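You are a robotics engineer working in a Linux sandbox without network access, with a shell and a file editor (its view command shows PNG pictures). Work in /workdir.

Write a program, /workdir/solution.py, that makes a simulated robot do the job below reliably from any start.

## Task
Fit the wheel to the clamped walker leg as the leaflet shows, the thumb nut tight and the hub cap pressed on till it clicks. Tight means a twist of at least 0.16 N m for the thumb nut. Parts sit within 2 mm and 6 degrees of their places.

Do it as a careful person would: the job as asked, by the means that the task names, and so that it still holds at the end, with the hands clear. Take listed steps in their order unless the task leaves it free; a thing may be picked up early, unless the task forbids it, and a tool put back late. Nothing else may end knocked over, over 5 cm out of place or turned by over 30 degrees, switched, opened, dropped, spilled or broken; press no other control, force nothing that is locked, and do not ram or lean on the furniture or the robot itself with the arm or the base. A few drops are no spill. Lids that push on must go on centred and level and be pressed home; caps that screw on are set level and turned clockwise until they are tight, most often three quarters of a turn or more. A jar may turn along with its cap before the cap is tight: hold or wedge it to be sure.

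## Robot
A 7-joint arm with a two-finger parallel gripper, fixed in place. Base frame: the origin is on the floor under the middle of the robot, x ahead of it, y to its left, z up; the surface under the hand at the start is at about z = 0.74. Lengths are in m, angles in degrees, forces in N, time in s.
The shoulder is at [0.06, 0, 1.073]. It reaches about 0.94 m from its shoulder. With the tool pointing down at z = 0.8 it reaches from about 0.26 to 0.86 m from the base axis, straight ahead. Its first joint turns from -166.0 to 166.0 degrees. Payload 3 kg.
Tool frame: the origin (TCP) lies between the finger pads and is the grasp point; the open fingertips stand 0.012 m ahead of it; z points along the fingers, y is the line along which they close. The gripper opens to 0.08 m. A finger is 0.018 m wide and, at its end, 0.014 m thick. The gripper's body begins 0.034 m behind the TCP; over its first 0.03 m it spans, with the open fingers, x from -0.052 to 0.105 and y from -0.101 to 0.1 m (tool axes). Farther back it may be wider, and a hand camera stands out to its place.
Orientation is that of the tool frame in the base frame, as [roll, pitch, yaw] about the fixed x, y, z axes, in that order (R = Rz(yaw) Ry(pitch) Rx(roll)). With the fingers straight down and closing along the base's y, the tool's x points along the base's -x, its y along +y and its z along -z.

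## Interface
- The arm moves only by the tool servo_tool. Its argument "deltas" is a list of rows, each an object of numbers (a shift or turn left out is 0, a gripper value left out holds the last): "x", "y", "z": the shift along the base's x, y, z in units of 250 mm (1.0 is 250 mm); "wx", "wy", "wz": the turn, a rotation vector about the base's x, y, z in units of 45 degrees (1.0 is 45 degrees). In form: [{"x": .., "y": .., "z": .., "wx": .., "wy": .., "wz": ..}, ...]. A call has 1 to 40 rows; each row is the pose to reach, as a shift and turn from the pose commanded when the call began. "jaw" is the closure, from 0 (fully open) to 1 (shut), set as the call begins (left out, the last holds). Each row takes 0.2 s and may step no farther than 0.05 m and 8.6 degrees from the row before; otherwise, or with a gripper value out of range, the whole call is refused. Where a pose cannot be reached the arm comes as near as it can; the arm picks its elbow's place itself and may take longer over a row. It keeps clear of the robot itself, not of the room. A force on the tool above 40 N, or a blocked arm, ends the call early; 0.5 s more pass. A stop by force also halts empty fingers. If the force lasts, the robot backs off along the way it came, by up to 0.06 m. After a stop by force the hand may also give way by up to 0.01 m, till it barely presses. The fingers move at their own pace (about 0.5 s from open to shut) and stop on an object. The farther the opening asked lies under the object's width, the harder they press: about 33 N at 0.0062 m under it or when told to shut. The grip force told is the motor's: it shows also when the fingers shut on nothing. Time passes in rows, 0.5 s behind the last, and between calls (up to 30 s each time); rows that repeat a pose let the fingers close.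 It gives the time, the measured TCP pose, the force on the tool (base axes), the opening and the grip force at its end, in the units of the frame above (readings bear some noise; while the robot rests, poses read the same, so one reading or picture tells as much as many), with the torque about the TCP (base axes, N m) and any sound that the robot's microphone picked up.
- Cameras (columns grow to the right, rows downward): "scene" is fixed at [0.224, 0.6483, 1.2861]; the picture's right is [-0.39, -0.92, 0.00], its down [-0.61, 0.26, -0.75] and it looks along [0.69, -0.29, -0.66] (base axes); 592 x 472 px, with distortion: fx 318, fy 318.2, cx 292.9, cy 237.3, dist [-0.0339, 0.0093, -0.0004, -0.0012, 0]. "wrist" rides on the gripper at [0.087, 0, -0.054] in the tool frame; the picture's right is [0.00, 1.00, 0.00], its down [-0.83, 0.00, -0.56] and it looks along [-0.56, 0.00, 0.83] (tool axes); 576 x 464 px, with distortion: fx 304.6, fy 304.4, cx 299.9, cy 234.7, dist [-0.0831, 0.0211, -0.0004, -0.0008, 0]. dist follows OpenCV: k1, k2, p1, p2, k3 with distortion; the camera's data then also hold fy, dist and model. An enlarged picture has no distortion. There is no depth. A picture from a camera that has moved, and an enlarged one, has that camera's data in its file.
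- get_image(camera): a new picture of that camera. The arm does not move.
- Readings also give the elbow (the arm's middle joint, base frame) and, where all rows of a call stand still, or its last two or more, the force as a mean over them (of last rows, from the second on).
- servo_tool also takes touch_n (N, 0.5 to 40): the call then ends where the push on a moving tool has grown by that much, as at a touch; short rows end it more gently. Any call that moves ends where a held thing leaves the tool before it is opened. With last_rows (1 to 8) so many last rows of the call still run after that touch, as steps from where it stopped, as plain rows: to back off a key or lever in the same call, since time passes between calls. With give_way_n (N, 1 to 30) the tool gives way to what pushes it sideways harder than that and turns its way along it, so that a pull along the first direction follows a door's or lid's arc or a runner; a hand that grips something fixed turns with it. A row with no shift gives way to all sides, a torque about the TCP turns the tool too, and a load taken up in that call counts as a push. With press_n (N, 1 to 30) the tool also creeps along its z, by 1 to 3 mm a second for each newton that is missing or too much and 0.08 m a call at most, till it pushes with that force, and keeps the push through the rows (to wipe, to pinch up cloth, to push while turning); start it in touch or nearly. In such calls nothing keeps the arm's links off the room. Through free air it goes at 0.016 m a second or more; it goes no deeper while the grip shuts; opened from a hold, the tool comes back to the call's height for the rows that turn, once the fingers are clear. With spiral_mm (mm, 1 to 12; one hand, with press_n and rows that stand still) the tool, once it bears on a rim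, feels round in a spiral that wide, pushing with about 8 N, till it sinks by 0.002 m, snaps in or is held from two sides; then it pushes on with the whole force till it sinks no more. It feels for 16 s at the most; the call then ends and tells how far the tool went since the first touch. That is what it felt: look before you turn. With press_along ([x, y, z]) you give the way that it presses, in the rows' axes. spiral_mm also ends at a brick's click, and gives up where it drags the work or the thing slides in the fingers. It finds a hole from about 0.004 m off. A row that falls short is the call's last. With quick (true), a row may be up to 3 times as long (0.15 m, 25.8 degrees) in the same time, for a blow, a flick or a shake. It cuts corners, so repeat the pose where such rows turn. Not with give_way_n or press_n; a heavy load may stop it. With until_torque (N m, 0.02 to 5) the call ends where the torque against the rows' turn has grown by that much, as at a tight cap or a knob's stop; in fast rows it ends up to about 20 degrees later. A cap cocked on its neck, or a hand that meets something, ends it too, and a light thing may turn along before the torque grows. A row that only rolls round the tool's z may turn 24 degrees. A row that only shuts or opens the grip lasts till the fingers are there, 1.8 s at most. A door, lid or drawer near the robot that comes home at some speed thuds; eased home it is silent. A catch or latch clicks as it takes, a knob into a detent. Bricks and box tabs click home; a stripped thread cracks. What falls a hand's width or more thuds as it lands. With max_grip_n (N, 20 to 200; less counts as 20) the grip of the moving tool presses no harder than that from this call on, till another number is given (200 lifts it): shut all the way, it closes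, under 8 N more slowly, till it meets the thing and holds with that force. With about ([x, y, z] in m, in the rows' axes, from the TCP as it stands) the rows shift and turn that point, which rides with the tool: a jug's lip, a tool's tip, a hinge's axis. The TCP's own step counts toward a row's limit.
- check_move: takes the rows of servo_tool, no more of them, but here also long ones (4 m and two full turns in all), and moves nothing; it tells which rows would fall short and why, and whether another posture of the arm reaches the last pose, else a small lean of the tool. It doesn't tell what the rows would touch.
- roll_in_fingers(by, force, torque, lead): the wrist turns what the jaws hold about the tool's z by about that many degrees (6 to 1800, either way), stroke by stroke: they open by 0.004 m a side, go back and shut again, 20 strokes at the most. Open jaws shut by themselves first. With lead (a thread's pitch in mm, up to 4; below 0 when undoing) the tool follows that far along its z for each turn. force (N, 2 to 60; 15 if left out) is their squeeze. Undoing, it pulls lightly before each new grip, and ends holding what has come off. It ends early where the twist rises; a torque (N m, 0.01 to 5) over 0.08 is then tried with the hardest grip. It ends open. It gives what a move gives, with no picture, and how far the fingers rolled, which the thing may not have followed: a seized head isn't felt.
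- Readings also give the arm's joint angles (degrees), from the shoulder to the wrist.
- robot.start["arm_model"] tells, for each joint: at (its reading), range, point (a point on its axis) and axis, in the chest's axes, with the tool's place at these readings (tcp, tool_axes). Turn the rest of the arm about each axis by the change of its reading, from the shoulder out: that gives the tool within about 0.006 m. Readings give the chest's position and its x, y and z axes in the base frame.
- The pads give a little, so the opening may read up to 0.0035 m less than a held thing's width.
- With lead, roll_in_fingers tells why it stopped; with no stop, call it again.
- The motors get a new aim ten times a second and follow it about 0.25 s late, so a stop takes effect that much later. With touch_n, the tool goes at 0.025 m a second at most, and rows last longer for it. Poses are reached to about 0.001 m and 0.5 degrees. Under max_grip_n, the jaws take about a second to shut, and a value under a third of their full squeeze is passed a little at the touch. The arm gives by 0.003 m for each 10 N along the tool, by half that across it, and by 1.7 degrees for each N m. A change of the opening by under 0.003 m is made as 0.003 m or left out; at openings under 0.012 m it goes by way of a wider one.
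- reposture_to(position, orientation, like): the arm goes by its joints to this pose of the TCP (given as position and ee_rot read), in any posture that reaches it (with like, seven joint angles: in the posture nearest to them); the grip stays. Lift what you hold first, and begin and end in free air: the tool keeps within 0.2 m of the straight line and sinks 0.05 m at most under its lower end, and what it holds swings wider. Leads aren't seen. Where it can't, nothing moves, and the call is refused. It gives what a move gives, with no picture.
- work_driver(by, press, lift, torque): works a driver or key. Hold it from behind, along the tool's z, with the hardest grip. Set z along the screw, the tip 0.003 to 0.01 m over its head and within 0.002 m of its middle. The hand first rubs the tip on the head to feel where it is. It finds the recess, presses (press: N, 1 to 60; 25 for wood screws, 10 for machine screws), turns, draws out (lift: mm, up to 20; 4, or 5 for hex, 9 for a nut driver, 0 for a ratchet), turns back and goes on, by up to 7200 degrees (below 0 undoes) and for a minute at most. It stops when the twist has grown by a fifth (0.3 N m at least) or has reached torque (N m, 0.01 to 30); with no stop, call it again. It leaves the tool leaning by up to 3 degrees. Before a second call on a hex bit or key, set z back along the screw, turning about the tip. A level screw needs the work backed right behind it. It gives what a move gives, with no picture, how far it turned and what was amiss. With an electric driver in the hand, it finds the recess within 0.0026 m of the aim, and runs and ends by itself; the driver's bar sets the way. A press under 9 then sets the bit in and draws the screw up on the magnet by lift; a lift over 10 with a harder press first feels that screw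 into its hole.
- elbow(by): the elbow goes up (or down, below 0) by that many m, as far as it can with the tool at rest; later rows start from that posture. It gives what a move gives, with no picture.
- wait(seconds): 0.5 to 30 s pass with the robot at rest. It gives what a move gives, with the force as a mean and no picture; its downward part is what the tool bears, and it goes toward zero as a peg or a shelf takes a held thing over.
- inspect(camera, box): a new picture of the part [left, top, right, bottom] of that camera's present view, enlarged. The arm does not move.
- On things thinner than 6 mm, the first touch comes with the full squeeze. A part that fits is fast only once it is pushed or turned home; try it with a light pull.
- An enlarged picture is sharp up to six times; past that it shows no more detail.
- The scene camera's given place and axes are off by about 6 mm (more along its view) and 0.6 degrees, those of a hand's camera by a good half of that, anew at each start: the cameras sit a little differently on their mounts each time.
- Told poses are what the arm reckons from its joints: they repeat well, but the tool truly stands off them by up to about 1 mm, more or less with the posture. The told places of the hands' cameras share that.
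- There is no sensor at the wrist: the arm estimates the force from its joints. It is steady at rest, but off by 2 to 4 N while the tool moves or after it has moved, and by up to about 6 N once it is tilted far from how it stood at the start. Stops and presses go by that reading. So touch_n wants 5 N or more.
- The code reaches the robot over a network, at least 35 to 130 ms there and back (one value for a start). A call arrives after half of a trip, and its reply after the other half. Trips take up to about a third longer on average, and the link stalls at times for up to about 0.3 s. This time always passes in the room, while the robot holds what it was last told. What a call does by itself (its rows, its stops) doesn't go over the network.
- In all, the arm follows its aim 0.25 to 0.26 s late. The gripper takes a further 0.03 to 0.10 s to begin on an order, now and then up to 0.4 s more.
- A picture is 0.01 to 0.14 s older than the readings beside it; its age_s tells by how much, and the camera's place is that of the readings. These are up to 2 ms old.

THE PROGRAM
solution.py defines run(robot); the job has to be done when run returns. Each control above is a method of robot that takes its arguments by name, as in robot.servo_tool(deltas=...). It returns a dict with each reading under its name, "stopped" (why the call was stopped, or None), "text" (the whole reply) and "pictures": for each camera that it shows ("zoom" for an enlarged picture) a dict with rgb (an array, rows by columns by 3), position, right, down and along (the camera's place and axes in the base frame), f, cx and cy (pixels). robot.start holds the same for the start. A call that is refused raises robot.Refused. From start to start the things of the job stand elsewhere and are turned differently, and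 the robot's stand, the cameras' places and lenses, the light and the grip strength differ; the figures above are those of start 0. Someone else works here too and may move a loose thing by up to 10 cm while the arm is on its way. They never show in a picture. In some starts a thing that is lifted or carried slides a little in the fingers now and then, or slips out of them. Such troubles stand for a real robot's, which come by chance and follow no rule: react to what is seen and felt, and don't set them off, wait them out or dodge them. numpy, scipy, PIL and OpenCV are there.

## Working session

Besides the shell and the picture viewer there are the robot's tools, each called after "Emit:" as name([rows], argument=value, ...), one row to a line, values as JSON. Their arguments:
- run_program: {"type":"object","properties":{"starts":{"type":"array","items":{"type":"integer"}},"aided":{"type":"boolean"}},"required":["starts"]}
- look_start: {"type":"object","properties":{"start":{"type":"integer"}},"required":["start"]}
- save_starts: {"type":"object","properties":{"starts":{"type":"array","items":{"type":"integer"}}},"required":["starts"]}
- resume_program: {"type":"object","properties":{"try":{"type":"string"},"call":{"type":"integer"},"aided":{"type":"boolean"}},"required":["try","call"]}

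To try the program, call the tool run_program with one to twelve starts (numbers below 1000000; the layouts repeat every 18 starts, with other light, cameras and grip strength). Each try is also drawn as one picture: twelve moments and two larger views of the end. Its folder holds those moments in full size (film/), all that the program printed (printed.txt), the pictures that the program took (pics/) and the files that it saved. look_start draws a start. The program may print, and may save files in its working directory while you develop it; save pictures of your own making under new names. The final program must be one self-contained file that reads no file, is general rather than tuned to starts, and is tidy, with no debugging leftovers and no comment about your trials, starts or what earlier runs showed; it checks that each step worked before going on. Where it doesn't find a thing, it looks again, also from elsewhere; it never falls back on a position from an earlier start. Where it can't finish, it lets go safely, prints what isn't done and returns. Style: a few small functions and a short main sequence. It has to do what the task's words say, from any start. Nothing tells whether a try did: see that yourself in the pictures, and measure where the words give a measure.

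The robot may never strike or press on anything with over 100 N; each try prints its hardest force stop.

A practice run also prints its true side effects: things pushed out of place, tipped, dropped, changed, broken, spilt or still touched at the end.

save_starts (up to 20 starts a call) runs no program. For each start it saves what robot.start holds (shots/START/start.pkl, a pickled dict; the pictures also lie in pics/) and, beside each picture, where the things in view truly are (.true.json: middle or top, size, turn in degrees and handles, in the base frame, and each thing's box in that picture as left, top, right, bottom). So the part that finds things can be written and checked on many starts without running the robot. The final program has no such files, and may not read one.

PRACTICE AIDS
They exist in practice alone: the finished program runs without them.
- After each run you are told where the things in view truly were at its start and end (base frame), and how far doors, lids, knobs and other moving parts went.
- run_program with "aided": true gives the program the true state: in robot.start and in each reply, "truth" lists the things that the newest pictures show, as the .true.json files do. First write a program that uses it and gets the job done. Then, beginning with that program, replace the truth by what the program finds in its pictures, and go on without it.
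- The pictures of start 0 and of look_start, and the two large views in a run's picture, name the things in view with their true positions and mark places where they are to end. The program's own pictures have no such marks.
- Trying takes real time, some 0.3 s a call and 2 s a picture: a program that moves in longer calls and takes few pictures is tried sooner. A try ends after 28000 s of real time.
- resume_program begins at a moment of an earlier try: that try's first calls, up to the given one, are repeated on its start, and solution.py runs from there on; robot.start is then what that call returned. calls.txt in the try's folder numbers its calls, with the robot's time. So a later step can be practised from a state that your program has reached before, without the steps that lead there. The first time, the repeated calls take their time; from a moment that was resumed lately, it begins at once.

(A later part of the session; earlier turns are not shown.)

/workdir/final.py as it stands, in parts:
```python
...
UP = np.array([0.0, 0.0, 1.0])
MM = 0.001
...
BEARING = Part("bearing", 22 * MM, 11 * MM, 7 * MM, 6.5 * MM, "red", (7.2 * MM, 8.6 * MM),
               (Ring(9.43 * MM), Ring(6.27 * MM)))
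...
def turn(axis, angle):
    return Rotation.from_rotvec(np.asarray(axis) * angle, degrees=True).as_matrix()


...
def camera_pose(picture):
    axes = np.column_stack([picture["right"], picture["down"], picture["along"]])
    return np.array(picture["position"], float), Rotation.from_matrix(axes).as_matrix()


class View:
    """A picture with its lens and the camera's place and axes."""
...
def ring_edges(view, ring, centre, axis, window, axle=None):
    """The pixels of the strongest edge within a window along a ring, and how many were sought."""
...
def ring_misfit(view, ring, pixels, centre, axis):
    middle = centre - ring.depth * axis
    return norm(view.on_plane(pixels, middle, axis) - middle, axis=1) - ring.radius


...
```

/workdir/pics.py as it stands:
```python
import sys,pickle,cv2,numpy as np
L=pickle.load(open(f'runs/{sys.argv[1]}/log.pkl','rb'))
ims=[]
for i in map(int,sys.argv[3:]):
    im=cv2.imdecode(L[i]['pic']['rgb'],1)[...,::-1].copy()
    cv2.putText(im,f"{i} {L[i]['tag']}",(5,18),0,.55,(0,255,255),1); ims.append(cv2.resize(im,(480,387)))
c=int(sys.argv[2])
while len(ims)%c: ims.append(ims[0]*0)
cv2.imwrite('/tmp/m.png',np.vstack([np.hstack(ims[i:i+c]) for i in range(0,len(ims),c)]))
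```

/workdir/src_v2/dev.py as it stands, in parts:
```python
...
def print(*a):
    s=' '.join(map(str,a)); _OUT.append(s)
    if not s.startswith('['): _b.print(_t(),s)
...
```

View /tmp/m.png

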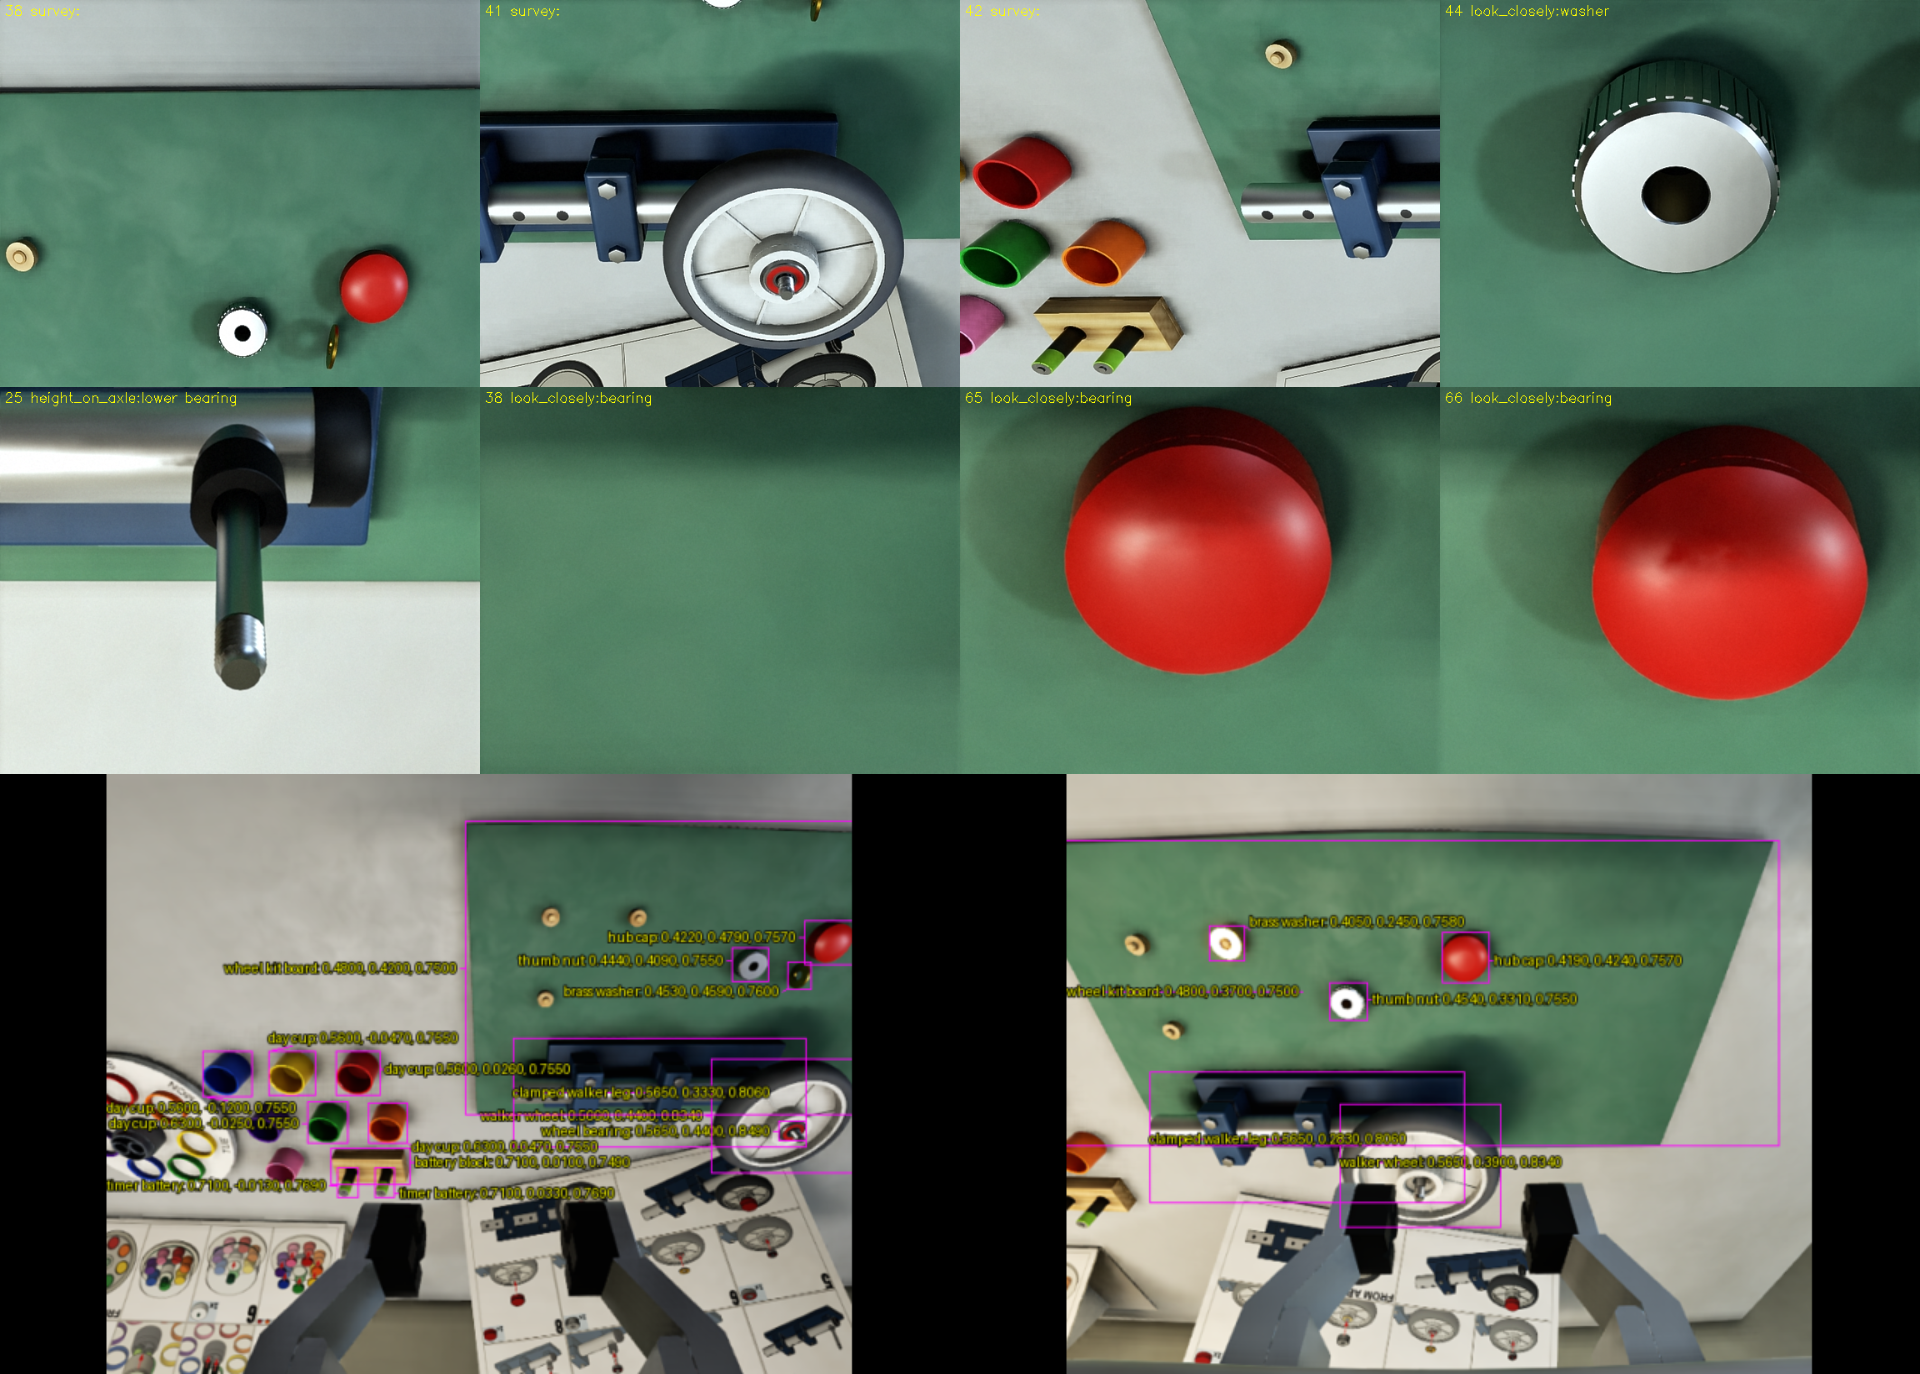

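```bash
cd /workdir; cat > cal2.py <<'E'
import pickle,sys,cv2,glob,numpy as np
from final import *
np.set_printoptions(precision=2,suppress=True,linewidth=200)
def mk(e):
    p=dict(e['pic']); p['rgb']=cv2.imdecode(p['rgb'],1); return View(p,e['place'],e['axes'])
def load(run):
    L=pickle.load(open(f'runs/{run}/log.pkl','rb'))
    C=[e for e in L if e['tag'].startswith('calib') and e['calls'] and e['calls'][0][4]][-5:]
    return L,C
if __name__=='__main__':
  for run in sys.argv[1:]:
    L,C=load(run)
    e=C[0]; off=(e['place']-e['p'])@e['R']; tilt=e['R'].T@e['axes']
    V=[mk(e) for e in C]; cen=[e['calls'][0][4][0] for e in C]
    edges=[[ring_edges(v,r,c,UP,0.4*MM)[0] for r in BEARING.rings] for v,c in zip(V,cen)]
    c0=np.median(cen,0)
    def mis(x,split=False):
        o,t=off+x[:3]*3*MM,tilt@turn(x[3:6],0.4); out=[]
        for v,e,f in zip(V,C,edges):
            v.place,v.axes=e['p']+e['R']@o,e['R']@t
            out.append(np.concatenate([ring_misfit(v,r,p,c0+x[6:]*MM,UP) for r,p in zip(BEARING.rings,f)]))
        return out if split else np.concatenate(out)
    r=least_squares(lambda x:np.r_[mis(x)/MM,x[:6]],np.zeros(9),loss='soft_l1'); x=r.x
    print(run,'nfev',r.nfev,'doff',x[:3]*3,'dtilt',x[3:6]*.4,'centre',(c0+x[6:]*MM)*1000,'res',[round(float(np.percentile(abs(m),90))*1000,2) for m in mis(x,True)])
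    print('    told-used',[np.round((camera_pose(e['pic'])[0]-e['place'])@e['R']*1000,1).tolist() for e in C])
E
python3 cal2.py 039_start4001 039_start4000 039_start4003 039_start4005 039_start4006 039_start4009 029_start3019; python3 - <<'E'
import numpy as np
np.set_printoptions(precision=4,suppress=True,linewidth=200)
J=np.load('/workdir/runs/039_start4001/joints.npy'); print(J[:16,:14])
E
```

```text
039_start4001 nfev 12 doff [-3.78  9.37  6.07] dtilt [ 0.2  -1.81  0.29] centre [ 478.06 -237.01  759.47] res [0.05, 0.27, 0.21, 0.09, 0.18]
    told-used [[0.2, -0.8, 0.3], [0.3, -0.5, 0.3], [-0.1, -1.0, -0.0], [0.7, -0.9, -0.1], [-0.4, 0.2, 0.2]]
039_start4000 nfev 9 doff [ 3.31 -1.44 -4.3 ] dtilt [-0.25 -0.53  0.2 ] centre [529.79 270.14 763.46] res [0.05, 0.17, 0.12, 0.1, 0.1]
    told-used [[0.2, 0.2, 0.2], [-0.1, 0.1, 0.4], [0.4, 0.8, 0.4], [0.8, -0.0, 0.3], [0.8, -1.4, 0.1]]
039_start4003 nfev 7 doff [-0.12  0.97  3.54] dtilt [-0.    0.05 -0.04] centre [480.35 220.46 764.3 ] res [0.09, 0.09, 0.1, 0.04, 0.04]
    told-used [[0.1, 0.2, -0.0], [-0.2, 0.4, 0.0], [-0.5, 0.8, 0.0], [0.3, -0.0, -0.1], [0.9, -0.1, -0.1]]
039_start4005 nfev 7 doff [ 0.35 -1.31 -2.87] dtilt [-0.01  0.26 -0.05] centre [608.46 282.87 763.86] res [0.04, 0.1, 0.09, 0.06, 0.06]
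    told-used [[0.3, 0.9, 0.0], [0.2, 0.7, -0.1], [0.2, 0.1, -0.0], [0.8, 0.6, -0.2], [-0.5, 1.7, 0.0]]
039_start4006 nfev 9 doff [ 4.2   0.99 -2.92] dtilt [-0.01  0.18  0.06] centre [355.17 220.22 762.31] res [0.04, 0.07, 0.05, 0.06, 0.04]
    told-used [[0.2, -0.2, 0.1], [0.1, -0.1, -0.2], [0.8, 0.3, -0.1], [0.7, -0.7, 0.4], [0.2, -1.6, 0.2]]
039_start4009 nfev 9 doff [ 2.54  1.92 -4.81] dtilt [-0.03  0.33 -0.16] centre [529.74 -77.92 763.55] res [0.08, 0.06, 0.06, 0.06, 0.05]
    told-used [[-0.6, 0.3, 0.2], [-0.7, -0.1, 0.1], [-1.3, 0.3, 0.1], [-0.1, -0.2, -0.1], [0.5, 0.5, -0.1]]
029_start3019 nfev 11 doff [ 5.38 -1.46 -8.73] dtilt [-0.08  0.88 -0.15] centre [477.03 -24.92 764.15] res [0.07, 0.18, 0.17, 0.07, 0.11]
    told-used [[-0.2, -0.3, -0.1], [-0.7, -0.4, -0.2], [-0.9, -0.4, 0.1], [-0.1, -0.1, -0.4], [-0.3, 0.9, -0.1]]
[[   0.        0.2839   -0.3326    1.0449 -179.7       0.1     179.9     -55.2     -24.1      -0.8     147.6      -0.5      56.2     -55.5   ]
 [   3.6       0.5622   -0.1307    1.1089  179.9       0.1     165.5     -40.       -7.2      24.4     120.4       3.3      66.1      -2.6   ]
 [   5.4       0.6265   -0.1108    1.0487 -180.        0.      134.4     -36.9       6.9      26.7     114.1      -3.5      59.7      37.    ]
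 [  26.6       0.5132   -0.2812    0.9229  179.9       0.      134.6     -52.7      10.4      20.9     130.1      -5.6      40.3      17.6   ]
 [  28.2       0.4727   -0.2373    0.9144 -180.        0.1     134.5     -52.        2.9      21.9     141.6      -1.8      35.6      16.8   ]
 [  29.6       0.4731   -0.2373    0.8456  179.9       0.      134.6     -49.9      13.3      18.7     141.9      -9.6      25.8      22.4   ]
 [  31.2       0.4728   -0.2374    0.9137  179.9       0.      134.5     -50.9       2.9      20.8     141.7      -1.7      35.6      16.7   ]
 [  33.1       0.4729   -0.2373    0.9138  179.8       0.       89.5     -48.1       2.8      18.1     141.7      -1.4      35.4      61.6   ]
 [  34.5       0.4727   -0.2371    0.8459  179.8       0.       89.6     -50.6      13.2      19.3     142.1      -9.7      25.7      67.5   ]
 [  36.        0.4724   -0.2372    0.9137  179.8       0.       89.6     -51.4       2.8      21.3     141.9      -1.6      35.3      61.7   ]
 [  38.2       0.4313   -0.1906    0.9141  179.8      21.8     134.5     -53.7      -9.2      23.3     163.9     -29.1       3.9      44.2   ]
 [  39.4       0.432    -0.1909    0.8863 -179.8      21.9     134.5     -75.9      -1.9      39.7     158.7     -63.7       2.7      72.7   ]
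 [  40.7       0.4318   -0.1907    0.9138  180.       21.9     134.6     -56.1      -9.3      26.      163.9     -27.6       3.8      43.    ]
 [  43.9       0.4722   -0.2352    0.914   179.9      -0.1    -135.5     -25.6       2.5      -4.1     141.9       0.2      35.7     -74.3   ]
 [  45.3       0.4717   -0.235     0.845   179.9      -0.1    -135.6     -25.7      12.4      -3.8     142.4       1.7      25.4     -75.3   ]
 [  47.        0.4713   -0.2347    0.9169  179.9      -0.1    -135.6     -25.3       2.       -4.4     142.        0.1      36.2     -74.2   ]]
```

```bash
cd /workdir; cat > cal3.py <<'E'
from cal2 import *
from multiprocessing import Pool
import re,os
def get(run):
    try: L,C=load(run)
    except Exception: return None
    if len(C)<5 or not os.path.exists(f'runs/{run}/trace.txt'): return None
    e=C[0]; off=(e['place']-e['p'])@e['R']; tilt=e['R'].T@e['axes']
    cam=lambda e,c:(c-e['place'])@e['axes']
    looks=[(e['p'],e['R'],cam(e,e['calls'][0][4][0]),camera_pose(e['pic'])) for e in C]
    later=[e for e in L if e['tag'].startswith('find_axle')]
    if not later: return None
    e=later[0]; cur=((e['place']-e['p'])@e['R'],e['R'].T@e['axes'])
    def S(tag): return [(e['p'],e['R'],cam(e,e['calls'][0][4][0]),camera_pose(e['pic'])) for e in L if e['tag']==tag and e['calls'] and e['calls'][0][4] and e['calls'][0][4][2]>.8]
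    return dict(run=run,off=off,tilt=tilt,looks=looks,cur=cur,hand=S('measure_hold:bearing'),peg=S('look_closely:bearing'),low=S('height_on_axle:lower bearing'),told=(camera_pose(L[0]['pic'])))
runs=sorted(f.split('/')[1] for f in glob.glob('runs/*/log.pkl'))
with Pool(2) as P: X=[x for x in P.map(get,runs) if x]
seen={}
for x in X: seen[x['run']]=x
pickle.dump(X,open('cal.pkl','wb')); print(len(X))
E
python3 cal3.py; cat > cal4.py <<'E'
import pickle,numpy as np
from final import *
np.set_printoptions(precision=2,suppress=True,linewidth=200)
X=pickle.load(open('cal.pkl','rb'))
def fit(d,s,sl,told=False,zp=None):
    def mount(x): return d['off']+x[:3]*3*MM,d['tilt']@turn(x[3:6],0.35)
    def pl(x):
        o,t=mount(x); return np.array([p+R@(o+t@c) for p,R,c,_ in d['looks']])
    def f(x):
        P=pl(x); r=np.r_[((P-P.mean(0))/(np.array([s,s,sl])*MM)).ravel(),x]
        return r if zp is None else np.r_[r,(P.mean(0)[2]-0.763)/zp/MM]
    x=least_squares(f,np.zeros(6)).x
    P=pl(x); d['res']=np.abs(P-P.mean(0)).max()*1000; d['x']=x
    return mount(x)
def ev(name,F):
    A=[]
    for d in X:
        o,t=F(d)
        W=lambda l:l[0]+l[1]@(o+t@l[2])
        z=np.mean([W(l)[2] for l in d['looks']])*1000-763
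        hy=np.mean([(o+t@l[2])[1] for l in d['hand']])*1000 if d['hand'] else np.nan
        hz=np.mean([(o+t@l[2])[2] for l in d['hand'][:1]])*1000 if d['hand'] else np.nan
        lz=W(d['low'][-1])[2]*1000-821.8 if d['low'] else np.nan
        A.append([z,hy,lz])
    A=np.array(A); print(f'{name:22s} mean',np.nanmean(A,0),'sd',np.nanstd(A,0),'max',np.nanmax(abs(A-np.nanmedian(A,0)),0),'res',np.percentile([d.get('res',0) for d in X],[50,95,100]),'xsd',np.std([d.get('x',np.zeros(6)) for d in X],0))
    return A
ev('none',lambda d:(d['off'],d['tilt']))
ev('current',lambda d:d['cur'])
for s,sl in ((.1,.3),(.2,.3),(.3,.4),(.4,.5),(.6,.6)): ev(f'points {s} {sl}',lambda d:fit(d,s,sl))
ev('points+z2',lambda d:fit(d,.3,.4,zp=2)); ev('points+z1',lambda d:fit(d,.3,.4,zp=1))
E
python3 cal4.py
```

```text
72
none                   mean [-2.02  0.3  -1.83] sd [3.62 2.32 3.36] max [10.38  6.57 11.08] res [0. 0. 0.] xsd [0. 0. 0. 0. 0. 0.]
current                mean [-0.13 -0.04 -0.18] sd [0.72 0.22 0.67] max [3.07 0.48 2.19] res [0. 0. 0.] xsd [0. 0. 0. 0. 0. 0.]
points 0.1 0.3         mean [ 0.11 -0.04  0.08] sd [0.85 0.21 0.7 ] max [4.57 0.43 2.09] res [0.31 0.93 1.17] xsd [0.84 0.89 1.28 0.57 0.92 0.7 ]
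points 0.2 0.3         mean [-0.01 -0.03 -0.03] sd [0.81 0.17 0.69] max [4.2  0.39 2.01] res [0.26 0.8  0.97] xsd [0.84 0.83 1.25 0.5  0.62 0.58]
points 0.3 0.4         mean [-0.12 -0.03 -0.13] sd [0.81 0.16 0.7 ] max [3.71 0.43 1.97] res [0.26 0.78 0.95] xsd [0.83 0.8  1.19 0.44 0.44 0.48]
points 0.4 0.5         mean [-0.25 -0.03 -0.24] sd [0.85 0.16 0.75] max [3.14 0.44 1.85] res [0.28 0.8  0.95] xsd [0.83 0.79 1.12 0.39 0.35 0.39]
points 0.6 0.6         mean [-0.54 -0.03 -0.5 ] sd [1.12 0.19 1.01] max [3.25 0.48 2.38] res [0.35 0.86 1.16] xsd [0.81 0.77 0.96 0.32 0.29 0.27]
points+z2              mean [-0.1  -0.03 -0.12] sd [0.68 0.16 0.6 ] max [3.1  0.43 1.75] res [0.27 0.8  0.95] xsd [0.83 0.8  1.2  0.44 0.44 0.48]
points+z1              mean [-0.07 -0.03 -0.11] sd [0.46 0.16 0.44] max [2.08 0.44 1.35] res [0.27 0.8  1.03] xsd [0.83 0.81 1.21 0.44 0.44 0.48]
```

```bash
cd /workdir; python3 pics.py 039_start4004 4 26 30 31 32 49 50 51 55 56 57 62 63; python3 - <<'E'
import cv2,numpy as np
a=cv2.imread('/tmp/m.png'); f=cv2.imread('/workdir/runs/039_start4004/film.png')[600:,:640]
b=cv2.resize(f[130:400,170:480],None,fx=2.2,fy=2.2,interpolation=cv2.INTER_CUBIC)
cv2.imwrite('/tmp/b.png',b)
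E
```

```text
(no output)
```

View /tmp/m.png

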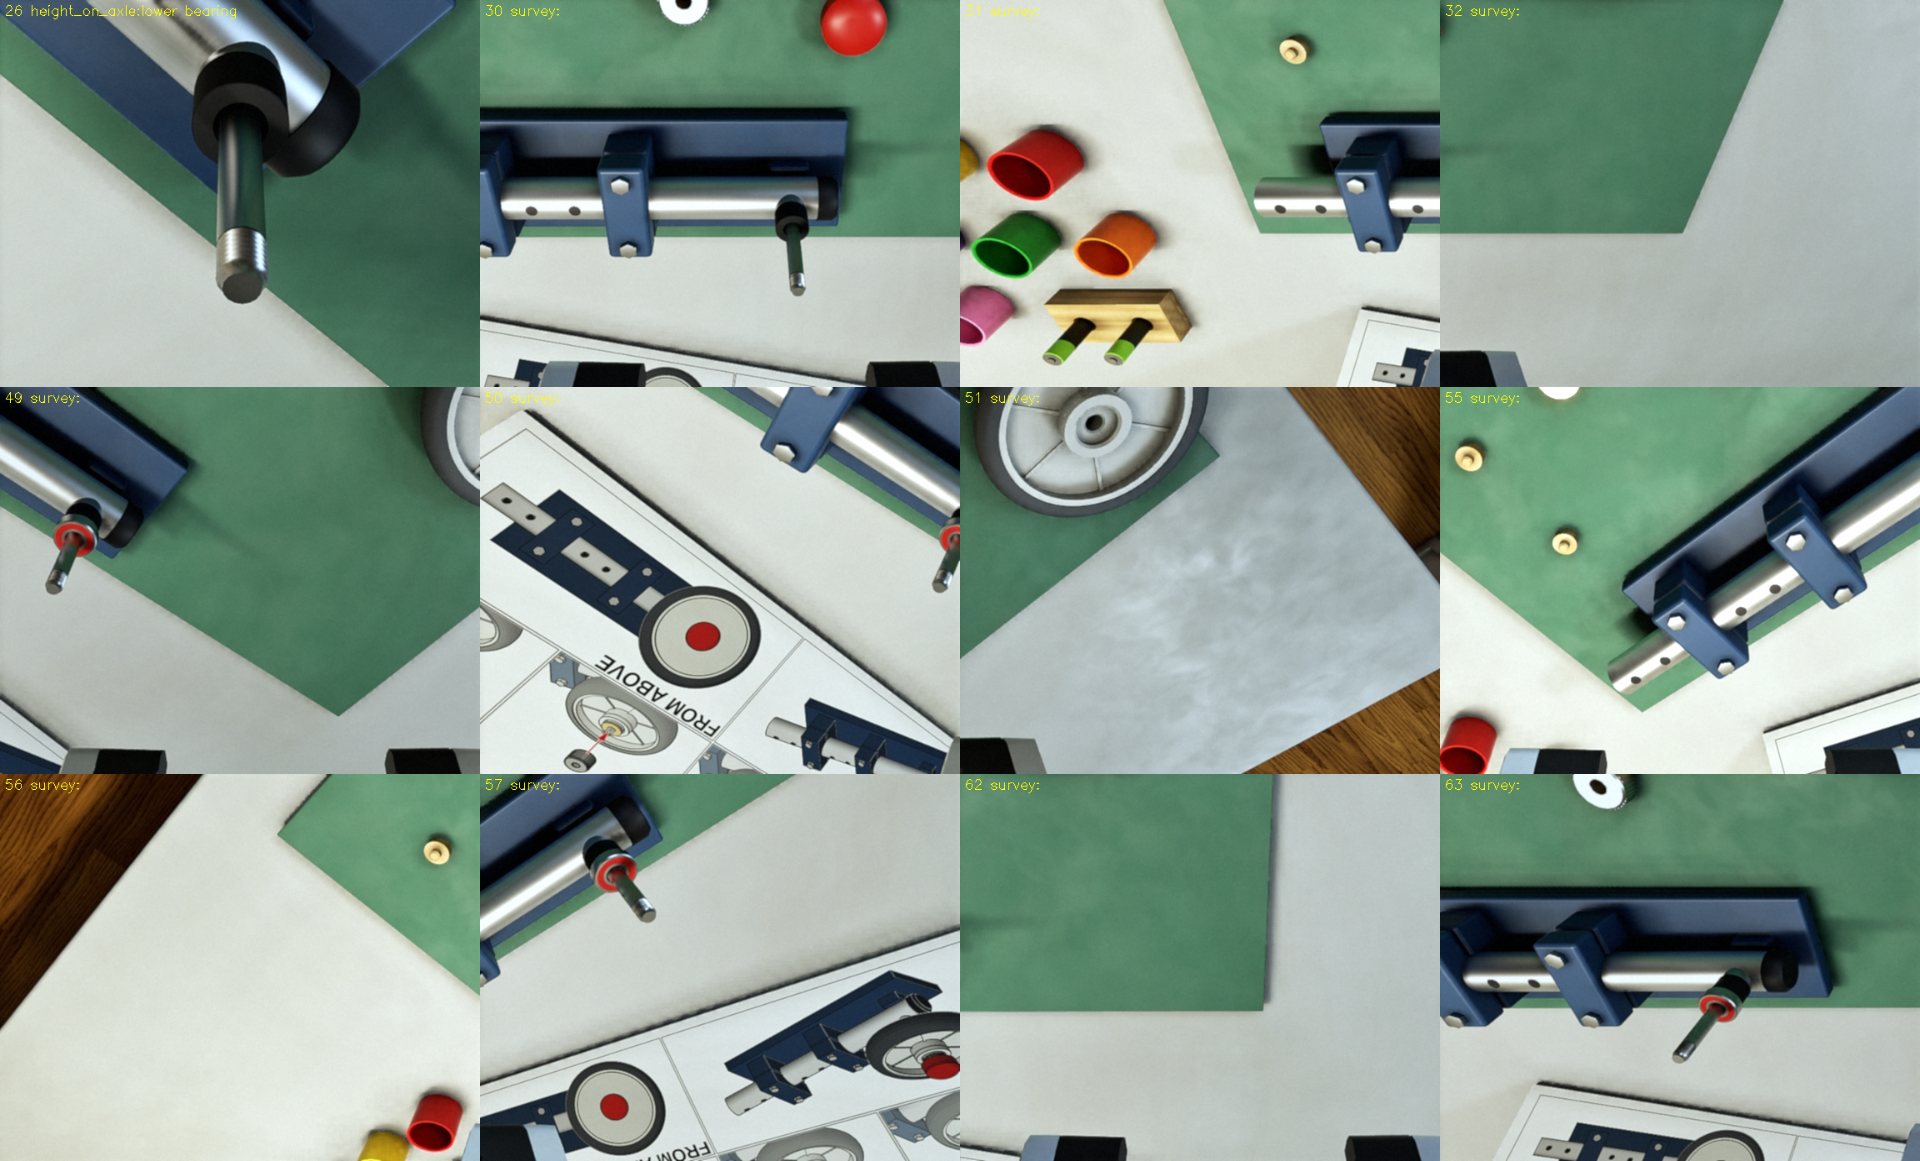

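```bash
cd /workdir; cat >> cal4.py <<'E'
print('--- no lean view, height by touch')
def fit2(d,s,sl,keep):
    e=dict(d,looks=[d['looks'][i] for i in keep]); o,t=fit(e,s,sl); d['res']=e['res']; d['x']=e['x']
    z=np.mean([(l[0]+l[1]@(o+t@l[2]))[2] for l in e['looks']])
    return o+[0,0,z-0.763],t
for s,sl in ((.2,.3),(.3,.4),(.3,.8),(.5,.6)): ev(f'four {s} {sl}',lambda d:fit2(d,s,sl,(0,1,2,4)))
ev('five',lambda d:fit2(d,.3,.4,(0,1,2,3,4)))
# x check: bearing on the axle versus y-free estimate
def hx(F):
    A=[]
    for d in X:
        o,t=F(d); A+=[(o+t@l[2])[0]*1000 for l in d['hand']]
    return np.round([np.mean(A),np.std(A),np.abs(A).max()],2)
print('hand x cur',hx(lambda d:d['cur']),'four',hx(lambda d:fit2(d,.3,.4,(0,1,2,4))))
E
python3 cal4.py | tail -7; cat > q.py <<'E'
import pickle,glob,collections,numpy as np
Q=collections.defaultdict(list)
for f in sorted(glob.glob('runs/0[123]*/log.pkl')):
    if f<'runs/016': continue
    for i,e in enumerate(pickle.load(open(f,'rb'))):
        for c in e['calls']:
            if c[4] is not None: Q[c[0],e['tag'].split(':')[0]].append((round(c[4][2],2),f.split('/')[1],i))
for k in sorted(Q):
    v=sorted(Q[k]); print(k,len(v),'med',v[len(v)//2][0],[(float(a),b[-9:],c) if k[0]=='bearing' else float(a) for a,b,c in v[:6 if k[0]!='bearing' else 9]])
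E
python3 q.py
```

```text
--- no lean view, height by touch
four 0.2 0.3           mean [ 0.   -0.02 -0.08] sd [0.03 0.18 0.25] max [0.08 0.48 0.63] res [0.25 0.79 0.95] xsd [0.84 0.77 0.03 0.49 0.34 0.53]
four 0.3 0.4           mean [ 0.   -0.02 -0.09] sd [0.03 0.17 0.25] max [0.08 0.46 0.64] res [0.25 0.78 0.93] xsd [0.83 0.77 0.01 0.42 0.31 0.46]
four 0.3 0.8           mean [ 0.01 -0.03 -0.08] sd [0.03 0.17 0.25] max [0.09 0.45 0.64] res [0.26 0.89 1.07] xsd [0.82 0.78 0.01 0.41 0.31 0.46]
four 0.5 0.6           mean [ 0.   -0.02 -0.09] sd [0.03 0.18 0.25] max [0.08 0.45 0.64] res [0.26 0.77 0.94] xsd [0.81 0.77 0.01 0.32 0.29 0.31]
five                   mean [-0.   -0.03 -0.09] sd [0.01 0.16 0.24] max [0.05 0.43 0.61] res [0.26 0.78 0.95] xsd [0.83 0.8  1.19 0.44 0.44 0.48]
hand x cur [0.17 0.37 1.12] four [0.15 0.4  1.1 ]
('bearing', 'calibrate_camera') 340 med 1.0 [(0.51, '6_start15', 9), (0.63, '23_start1', 9), (0.71, '24_start0', 7), (0.74, '25_start0', 7), (0.78, '25_start0', 9), (0.79, '24_start0', 9), (0.85, '24_start0', 10), (0.87, '25_start0', 10), (0.88, '16_start1', 19)]
('bearing', 'height_on_axle') 137 med 0.97 [(0.61, '16_start1', 36), (0.65, '25_start0', 34), (0.66, '23_start1', 56), (0.68, '24_start0', 34), (0.68, 'start4007', 32), (0.7, '6_start15', 55), (0.7, 'start4003', 34), (0.71, '6_start11', 26), (0.75, '16_start6', 34)]
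('bearing', 'look_closely') 142 med 1.0 [(0.41, 'start4004', 123), (0.41, 'start4004', 141), (0.41, 'start4004', 177), (0.42, '3_start12', 70), (0.42, 'start4004', 95), (0.42, 'start4004', 132), (0.42, 'start4004', 157), (0.42, 'start4004', 198), (0.44, 'start4004', 66)]
('bearing', 'measure_hold') 117 med 1.0 [(0.71, '23_start3', 67), (0.78, '24_start0', 33), (0.79, '25_start0', 33), (0.94, '_start114', 33), (0.95, '_start114', 25), (0.97, '16_start1', 41), (0.97, '_start206', 25), (0.97, '23_start1', 55), (0.98, '16_start1', 35)]
('hub cap', 'height_on_axle') 50 med 0.93 [0.79, 0.82, 0.82, 0.83, 0.85, 0.86]
('hub cap', 'look_closely') 101 med 0.98 [0.76, 0.87, 0.9, 0.91, 0.91, 0.92]
('hub cap', 'measure_hold') 88 med 0.63 [0.42, 0.42, 0.42, 0.43, 0.43, 0.45]
('spacer sleeve', 'height_on_axle') 64 med 0.72 [0.63, 0.63, 0.64, 0.64, 0.64, 0.65]
('spacer sleeve', 'look_closely') 86 med 0.62 [0.51, 0.51, 0.52, 0.52, 0.53, 0.53]
('spacer sleeve', 'measure_hold') 72 med 0.53 [0.42, 0.44, 0.45, 0.45, 0.46, 0.46]
('thumb nut', 'height_on_axle') 52 med 0.54 [0.47, 0.48, 0.48, 0.49, 0.49, 0.49]
('thumb nut', 'look_closely') 70 med 0.78 [0.49, 0.52, 0.57, 0.58, 0.59, 0.64]
('thumb nut', 'measure_hold') 58 med 0.59 [0.48, 0.5, 0.51, 0.51, 0.51, 0.51]
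('washer', 'height_on_axle') 54 med 0.61 [0.5, 0.5, 0.51, 0.51, 0.52, 0.52]
('washer', 'look_closely') 88 med 0.64 [0.46, 0.47, 0.51, 0.52, 0.52, 0.53]
('washer', 'measure_hold') 53 med 0.67 [0.46, 0.49, 0.52, 0.53, 0.54, 0.54]
('wheel', 'height_on_axle') 60 med 0.62 [0.41, 0.49, 0.5, 0.5, 0.5, 0.53]
('wheel', 'look_closely') 71 med 0.71 [0.43, 0.48, 0.54, 0.57, 0.57, 0.57]
('wheel', 'measure_hold') 58 med 0.45 [0.37, 0.37, 0.38, 0.38, 0.39, 0.39]
```

```bash
cd /workdir; ls; wc -l src/*.py; cat build.sh; cat src/a_head.py
```

```text
ana.py
base.py
build.sh
cal.pkl
cal1.py
cal2.py
cal3.py
cal4.py
exp_base.py
final.py
geo.py
geo2.py
lab.py
lay.py
mont.py
mount0.npy
pics
pics.py
q.py
runs
shots
show.py
solution.py
src
src_v1
src_v2
start0
vis.py
wash1.py
wash2.py
wash3.py
wash4.py
wash5.py
wash6.py
washers.pkl
  148 src/a_head.py
  194 src/b_vision.py
  163 src/c_arm.py
  237 src/d_bench.py
   76 src/dev.py
   24 src/drop.py
  164 src/e_hand.py
  181 src/f_steps.py
   45 src/flat_test.py
   44 src/lean_test.py
   25 src/rest_test.py
 1301 total
#!/bin/sh
cd /workdir
cat src/a_head.py src/b_vision.py src/c_arm.py src/d_bench.py src/e_hand.py src/f_steps.py > final.py
if [ "$1" = final ]; then cp final.py solution.py; else cat final.py src/dev.py > solution.py; fi
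python3 -m pyflakes final.py 2>/dev/null; python3 -c "import solution"; wc -l final.py
"""Fit a wheel to the clamped walker leg, in the leaflet's order.

Sleeve, bearing, wheel, bearing, washer, thumb nut and hub cap go on the upright
axle. All of them are round, so each is found by fitting its circles in enlarged
pictures of the hand camera: where it lies, how it sits in the fingers and where
it has come to rest. Lengths are in m and angles in degrees.
"""
from collections import namedtuple
from contextlib import suppress

import cv2
import numpy as np
from numpy.linalg import norm
from scipy.optimize import least_squares
from scipy.spatial import cKDTree
from scipy.spatial.transform import Rotation

UP = np.array([0.0, 0.0, 1.0])
MM = 0.001

# ---------------------------------------------------------------- the kit

# A round edge: its radius, its depth under the part's top face, and the side of
# it that shows clearly, as seen from the camera.
WHOLE, NEAR, FAR = 0, 1, -1
Ring = namedtuple("Ring", "radius depth side", defaults=(0.0, WHOLE))
# A part's place is the middle of its top face. "band" is a ring of that face
# with the given colour, "grip" the height of the TCP over it when gripping.
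Part = namedtuple("Part", "name width radius height grip colour band rings")

SLEEVE = Part("spacer sleeve", 19 * MM, 9.5 * MM, 14 * MM, 1 * MM, "black", (5.8 * MM, 8.6 * MM),
              (Ring(9.47 * MM), Ring(5.25 * MM), Ring(9.5 * MM, 13.8 * MM, NEAR)))
BEARING = Part("bearing", 22 * MM, 11 * MM, 7 * MM, 6.5 * MM, "red", (7.2 * MM, 8.6 * MM),
               (Ring(9.43 * MM), Ring(6.27 * MM)))
WHEEL = Part("wheel", 36 * MM, 63.5 * MM, 34 * MM, 1.5 * MM, "grey", (22 * MM, 42 * MM),
             (Ring(18 * MM), Ring(12.6 * MM), Ring(51.8 * MM, 5.9 * MM), Ring(47.8 * MM, 5.9 * MM)))
WASHER = Part("washer", 24 * MM, 12 * MM, 2 * MM, 8 * MM, "brass", (5.5 * MM, 10.5 * MM),
              (Ring(11.96 * MM), Ring(4.43 * MM)))
# In the fingers the washer is seen so flat that only its outline is sharp.
HELD_WASHER = WASHER._replace(rings=(Ring(12 * MM, 0.25 * MM, FAR), Ring(12 * MM, 1.75 * MM, NEAR),
                                     Ring(4.22 * MM, 0.25 * MM, NEAR), Ring(4.22 * MM, 1.75 * MM, FAR)))
NUT = Part("thumb nut", 27 * MM, 13.5 * MM, 13 * MM, 2 * MM, "grey", (5.5 * MM, 11 * MM),
           (Ring(12.52 * MM), Ring(4.38 * MM)))
CAP = Part("hub cap", 35 * MM, 17.6 * MM, 11.2 * MM, 4.7 * MM, "red", (0.0, 14 * MM),
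           (Ring(17.55 * MM), Ring(17.55 * MM, 11.2 * MM, NEAR)))
LOOSE_PARTS = (WHEEL, CAP, BEARING, WASHER, NUT, SLEEVE)  # the easiest to tell first
FASTENERS = (NUT, CAP)

# The leaflet's steps, each with the height of the part's place over the axle's tip.
Step = namedtuple("Step", "name part seat")
STEPS = (Step("spacer sleeve", SLEEVE, -49.2 * MM), Step("lower bearing", BEARING, -42.2 * MM),
         Step("wheel", WHEEL, -13.1 * MM), Step("upper bearing", BEARING, -11.3 * MM),
         Step("washer", WASHER, -9.3 * MM), Step("thumb nut", NUT, 4.6 * MM),
         Step("hub cap", CAP, 6.9 * MM))
WHEEL_STEP = STEPS[2]

AXLE_RINGS = (Ring(3.03 * MM), Ring(9.08 * MM, 63.3 * MM))  # the tip and the collar
AXLE_RADIUS = 4 * MM
AXLE_HEIGHT = 115 * MM             # of its tip over the board
PEG_HEIGHT = 7 * MM                # the bearings and the washer lie on pegs
BOARD_SIZE = np.array([0.54, 0.29])
BOARD_THICKNESS = 9 * MM
AXLE_ON_BOARD = np.array([0.02, -0.085])
# Plate, tube and clamps: (from, to) along the leg from the axle, half width, height.
LEG_BOXES = ((-0.215, 0.035, 0.040, 0.012), (-0.250, 0.028, 0.014, 0.052),
             (-0.195, -0.080, 0.032, 0.063))
THREAD_PITCH_MM = 1.25
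TIGHT_NM = 0.16
NUT_GRIP_N = 34                    # lets the fingers slide round the tight nut rather than strip it
SEAT_TOLERANCE = 1.6 * MM

# ---------------------------------------------------------------- the hand

FINGERTIP = 12.4 * MM              # ahead of the TCP
PALM = 34 * MM                     # behind the TCP
# Body, rear bracket, camera and wrist as (low corner, high corner) in tool axes.
HAND_BOXES = (((-0.023, -0.102, -0.100), (0.023, 0.102, -0.034)),
              ((-0.053, -0.020, -0.090), (-0.023, 0.020, -0.044)),
              ((0.068, -0.016, -0.085), (0.106, 0.016, -0.046)),
              ((-0.050, -0.080, -0.140), (0.080, 0.050, -0.104)))
WRIST = 0.207                      # the wrist joint behind the TCP
EASY_REACH = 0.775                 # of the wrist from the first joint's axis, fingers down
WOUND_UP = 135                     # of the first joint: the arm has little room left to turn
GRIP_ROOM = 13 * MM                # the jaws open this much wider than a part
GENTLE_GRIP_N = 20
LOOK_HEIGHT = 75 * MM              # of the TCP over a part for a close look


class Stuck(Exception):
    """The job cannot go on."""


class Missed(Exception):
    """This attempt at a step failed; another may succeed."""


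# ---------------------------------------------------------------- geometry

def unit(vector):
    return vector / norm(vector)


def heading(vector):
    return np.degrees(np.arctan2(vector[1], vector[0]))


def wrapped(angle):
    return (angle + 180) % 360 - 180


def turn(axis, angle):
    return Rotation.from_rotvec(np.asarray(axis) * angle, degrees=True).as_matrix()


def tilt_of(axis):
    return np.degrees(np.arccos(np.clip(axis[2], -1, 1)))


def frame_on(axis):
    """The least rotation that takes the vertical to this axis."""
    normal = np.cross(UP, axis)
    return turn(unit(normal), tilt_of(axis)) if norm(normal) > 1e-9 else np.eye(3)


def pointing_down(yaw, lean=0.0):
    """Tool axes with the camera looking along yaw and the wrist leant to the camera's side."""
    return turn(UP, yaw) @ turn([0, 1, 0], -lean) @ np.diag([-1.0, 1.0, -1.0])


def at_height(point, z):
    return np.array([point[0], point[1], z])


def apart(first, second):
    """The level distance between places."""
    return norm((first - second)[..., :2], axis=-1)


def circle(count, axis=UP):
    """Unit vectors all round an axis."""
    angles = np.linspace(0, 2 * np.pi, count, endpoint=False)
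    return np.column_stack([np.cos(angles), np.sin(angles)]) @ frame_on(axis)[:, :2].T


def disc(centre, radius):
    return np.vstack([centre + r * circle(48) for r in np.arange(radius, 0, -6 * MM)])
```

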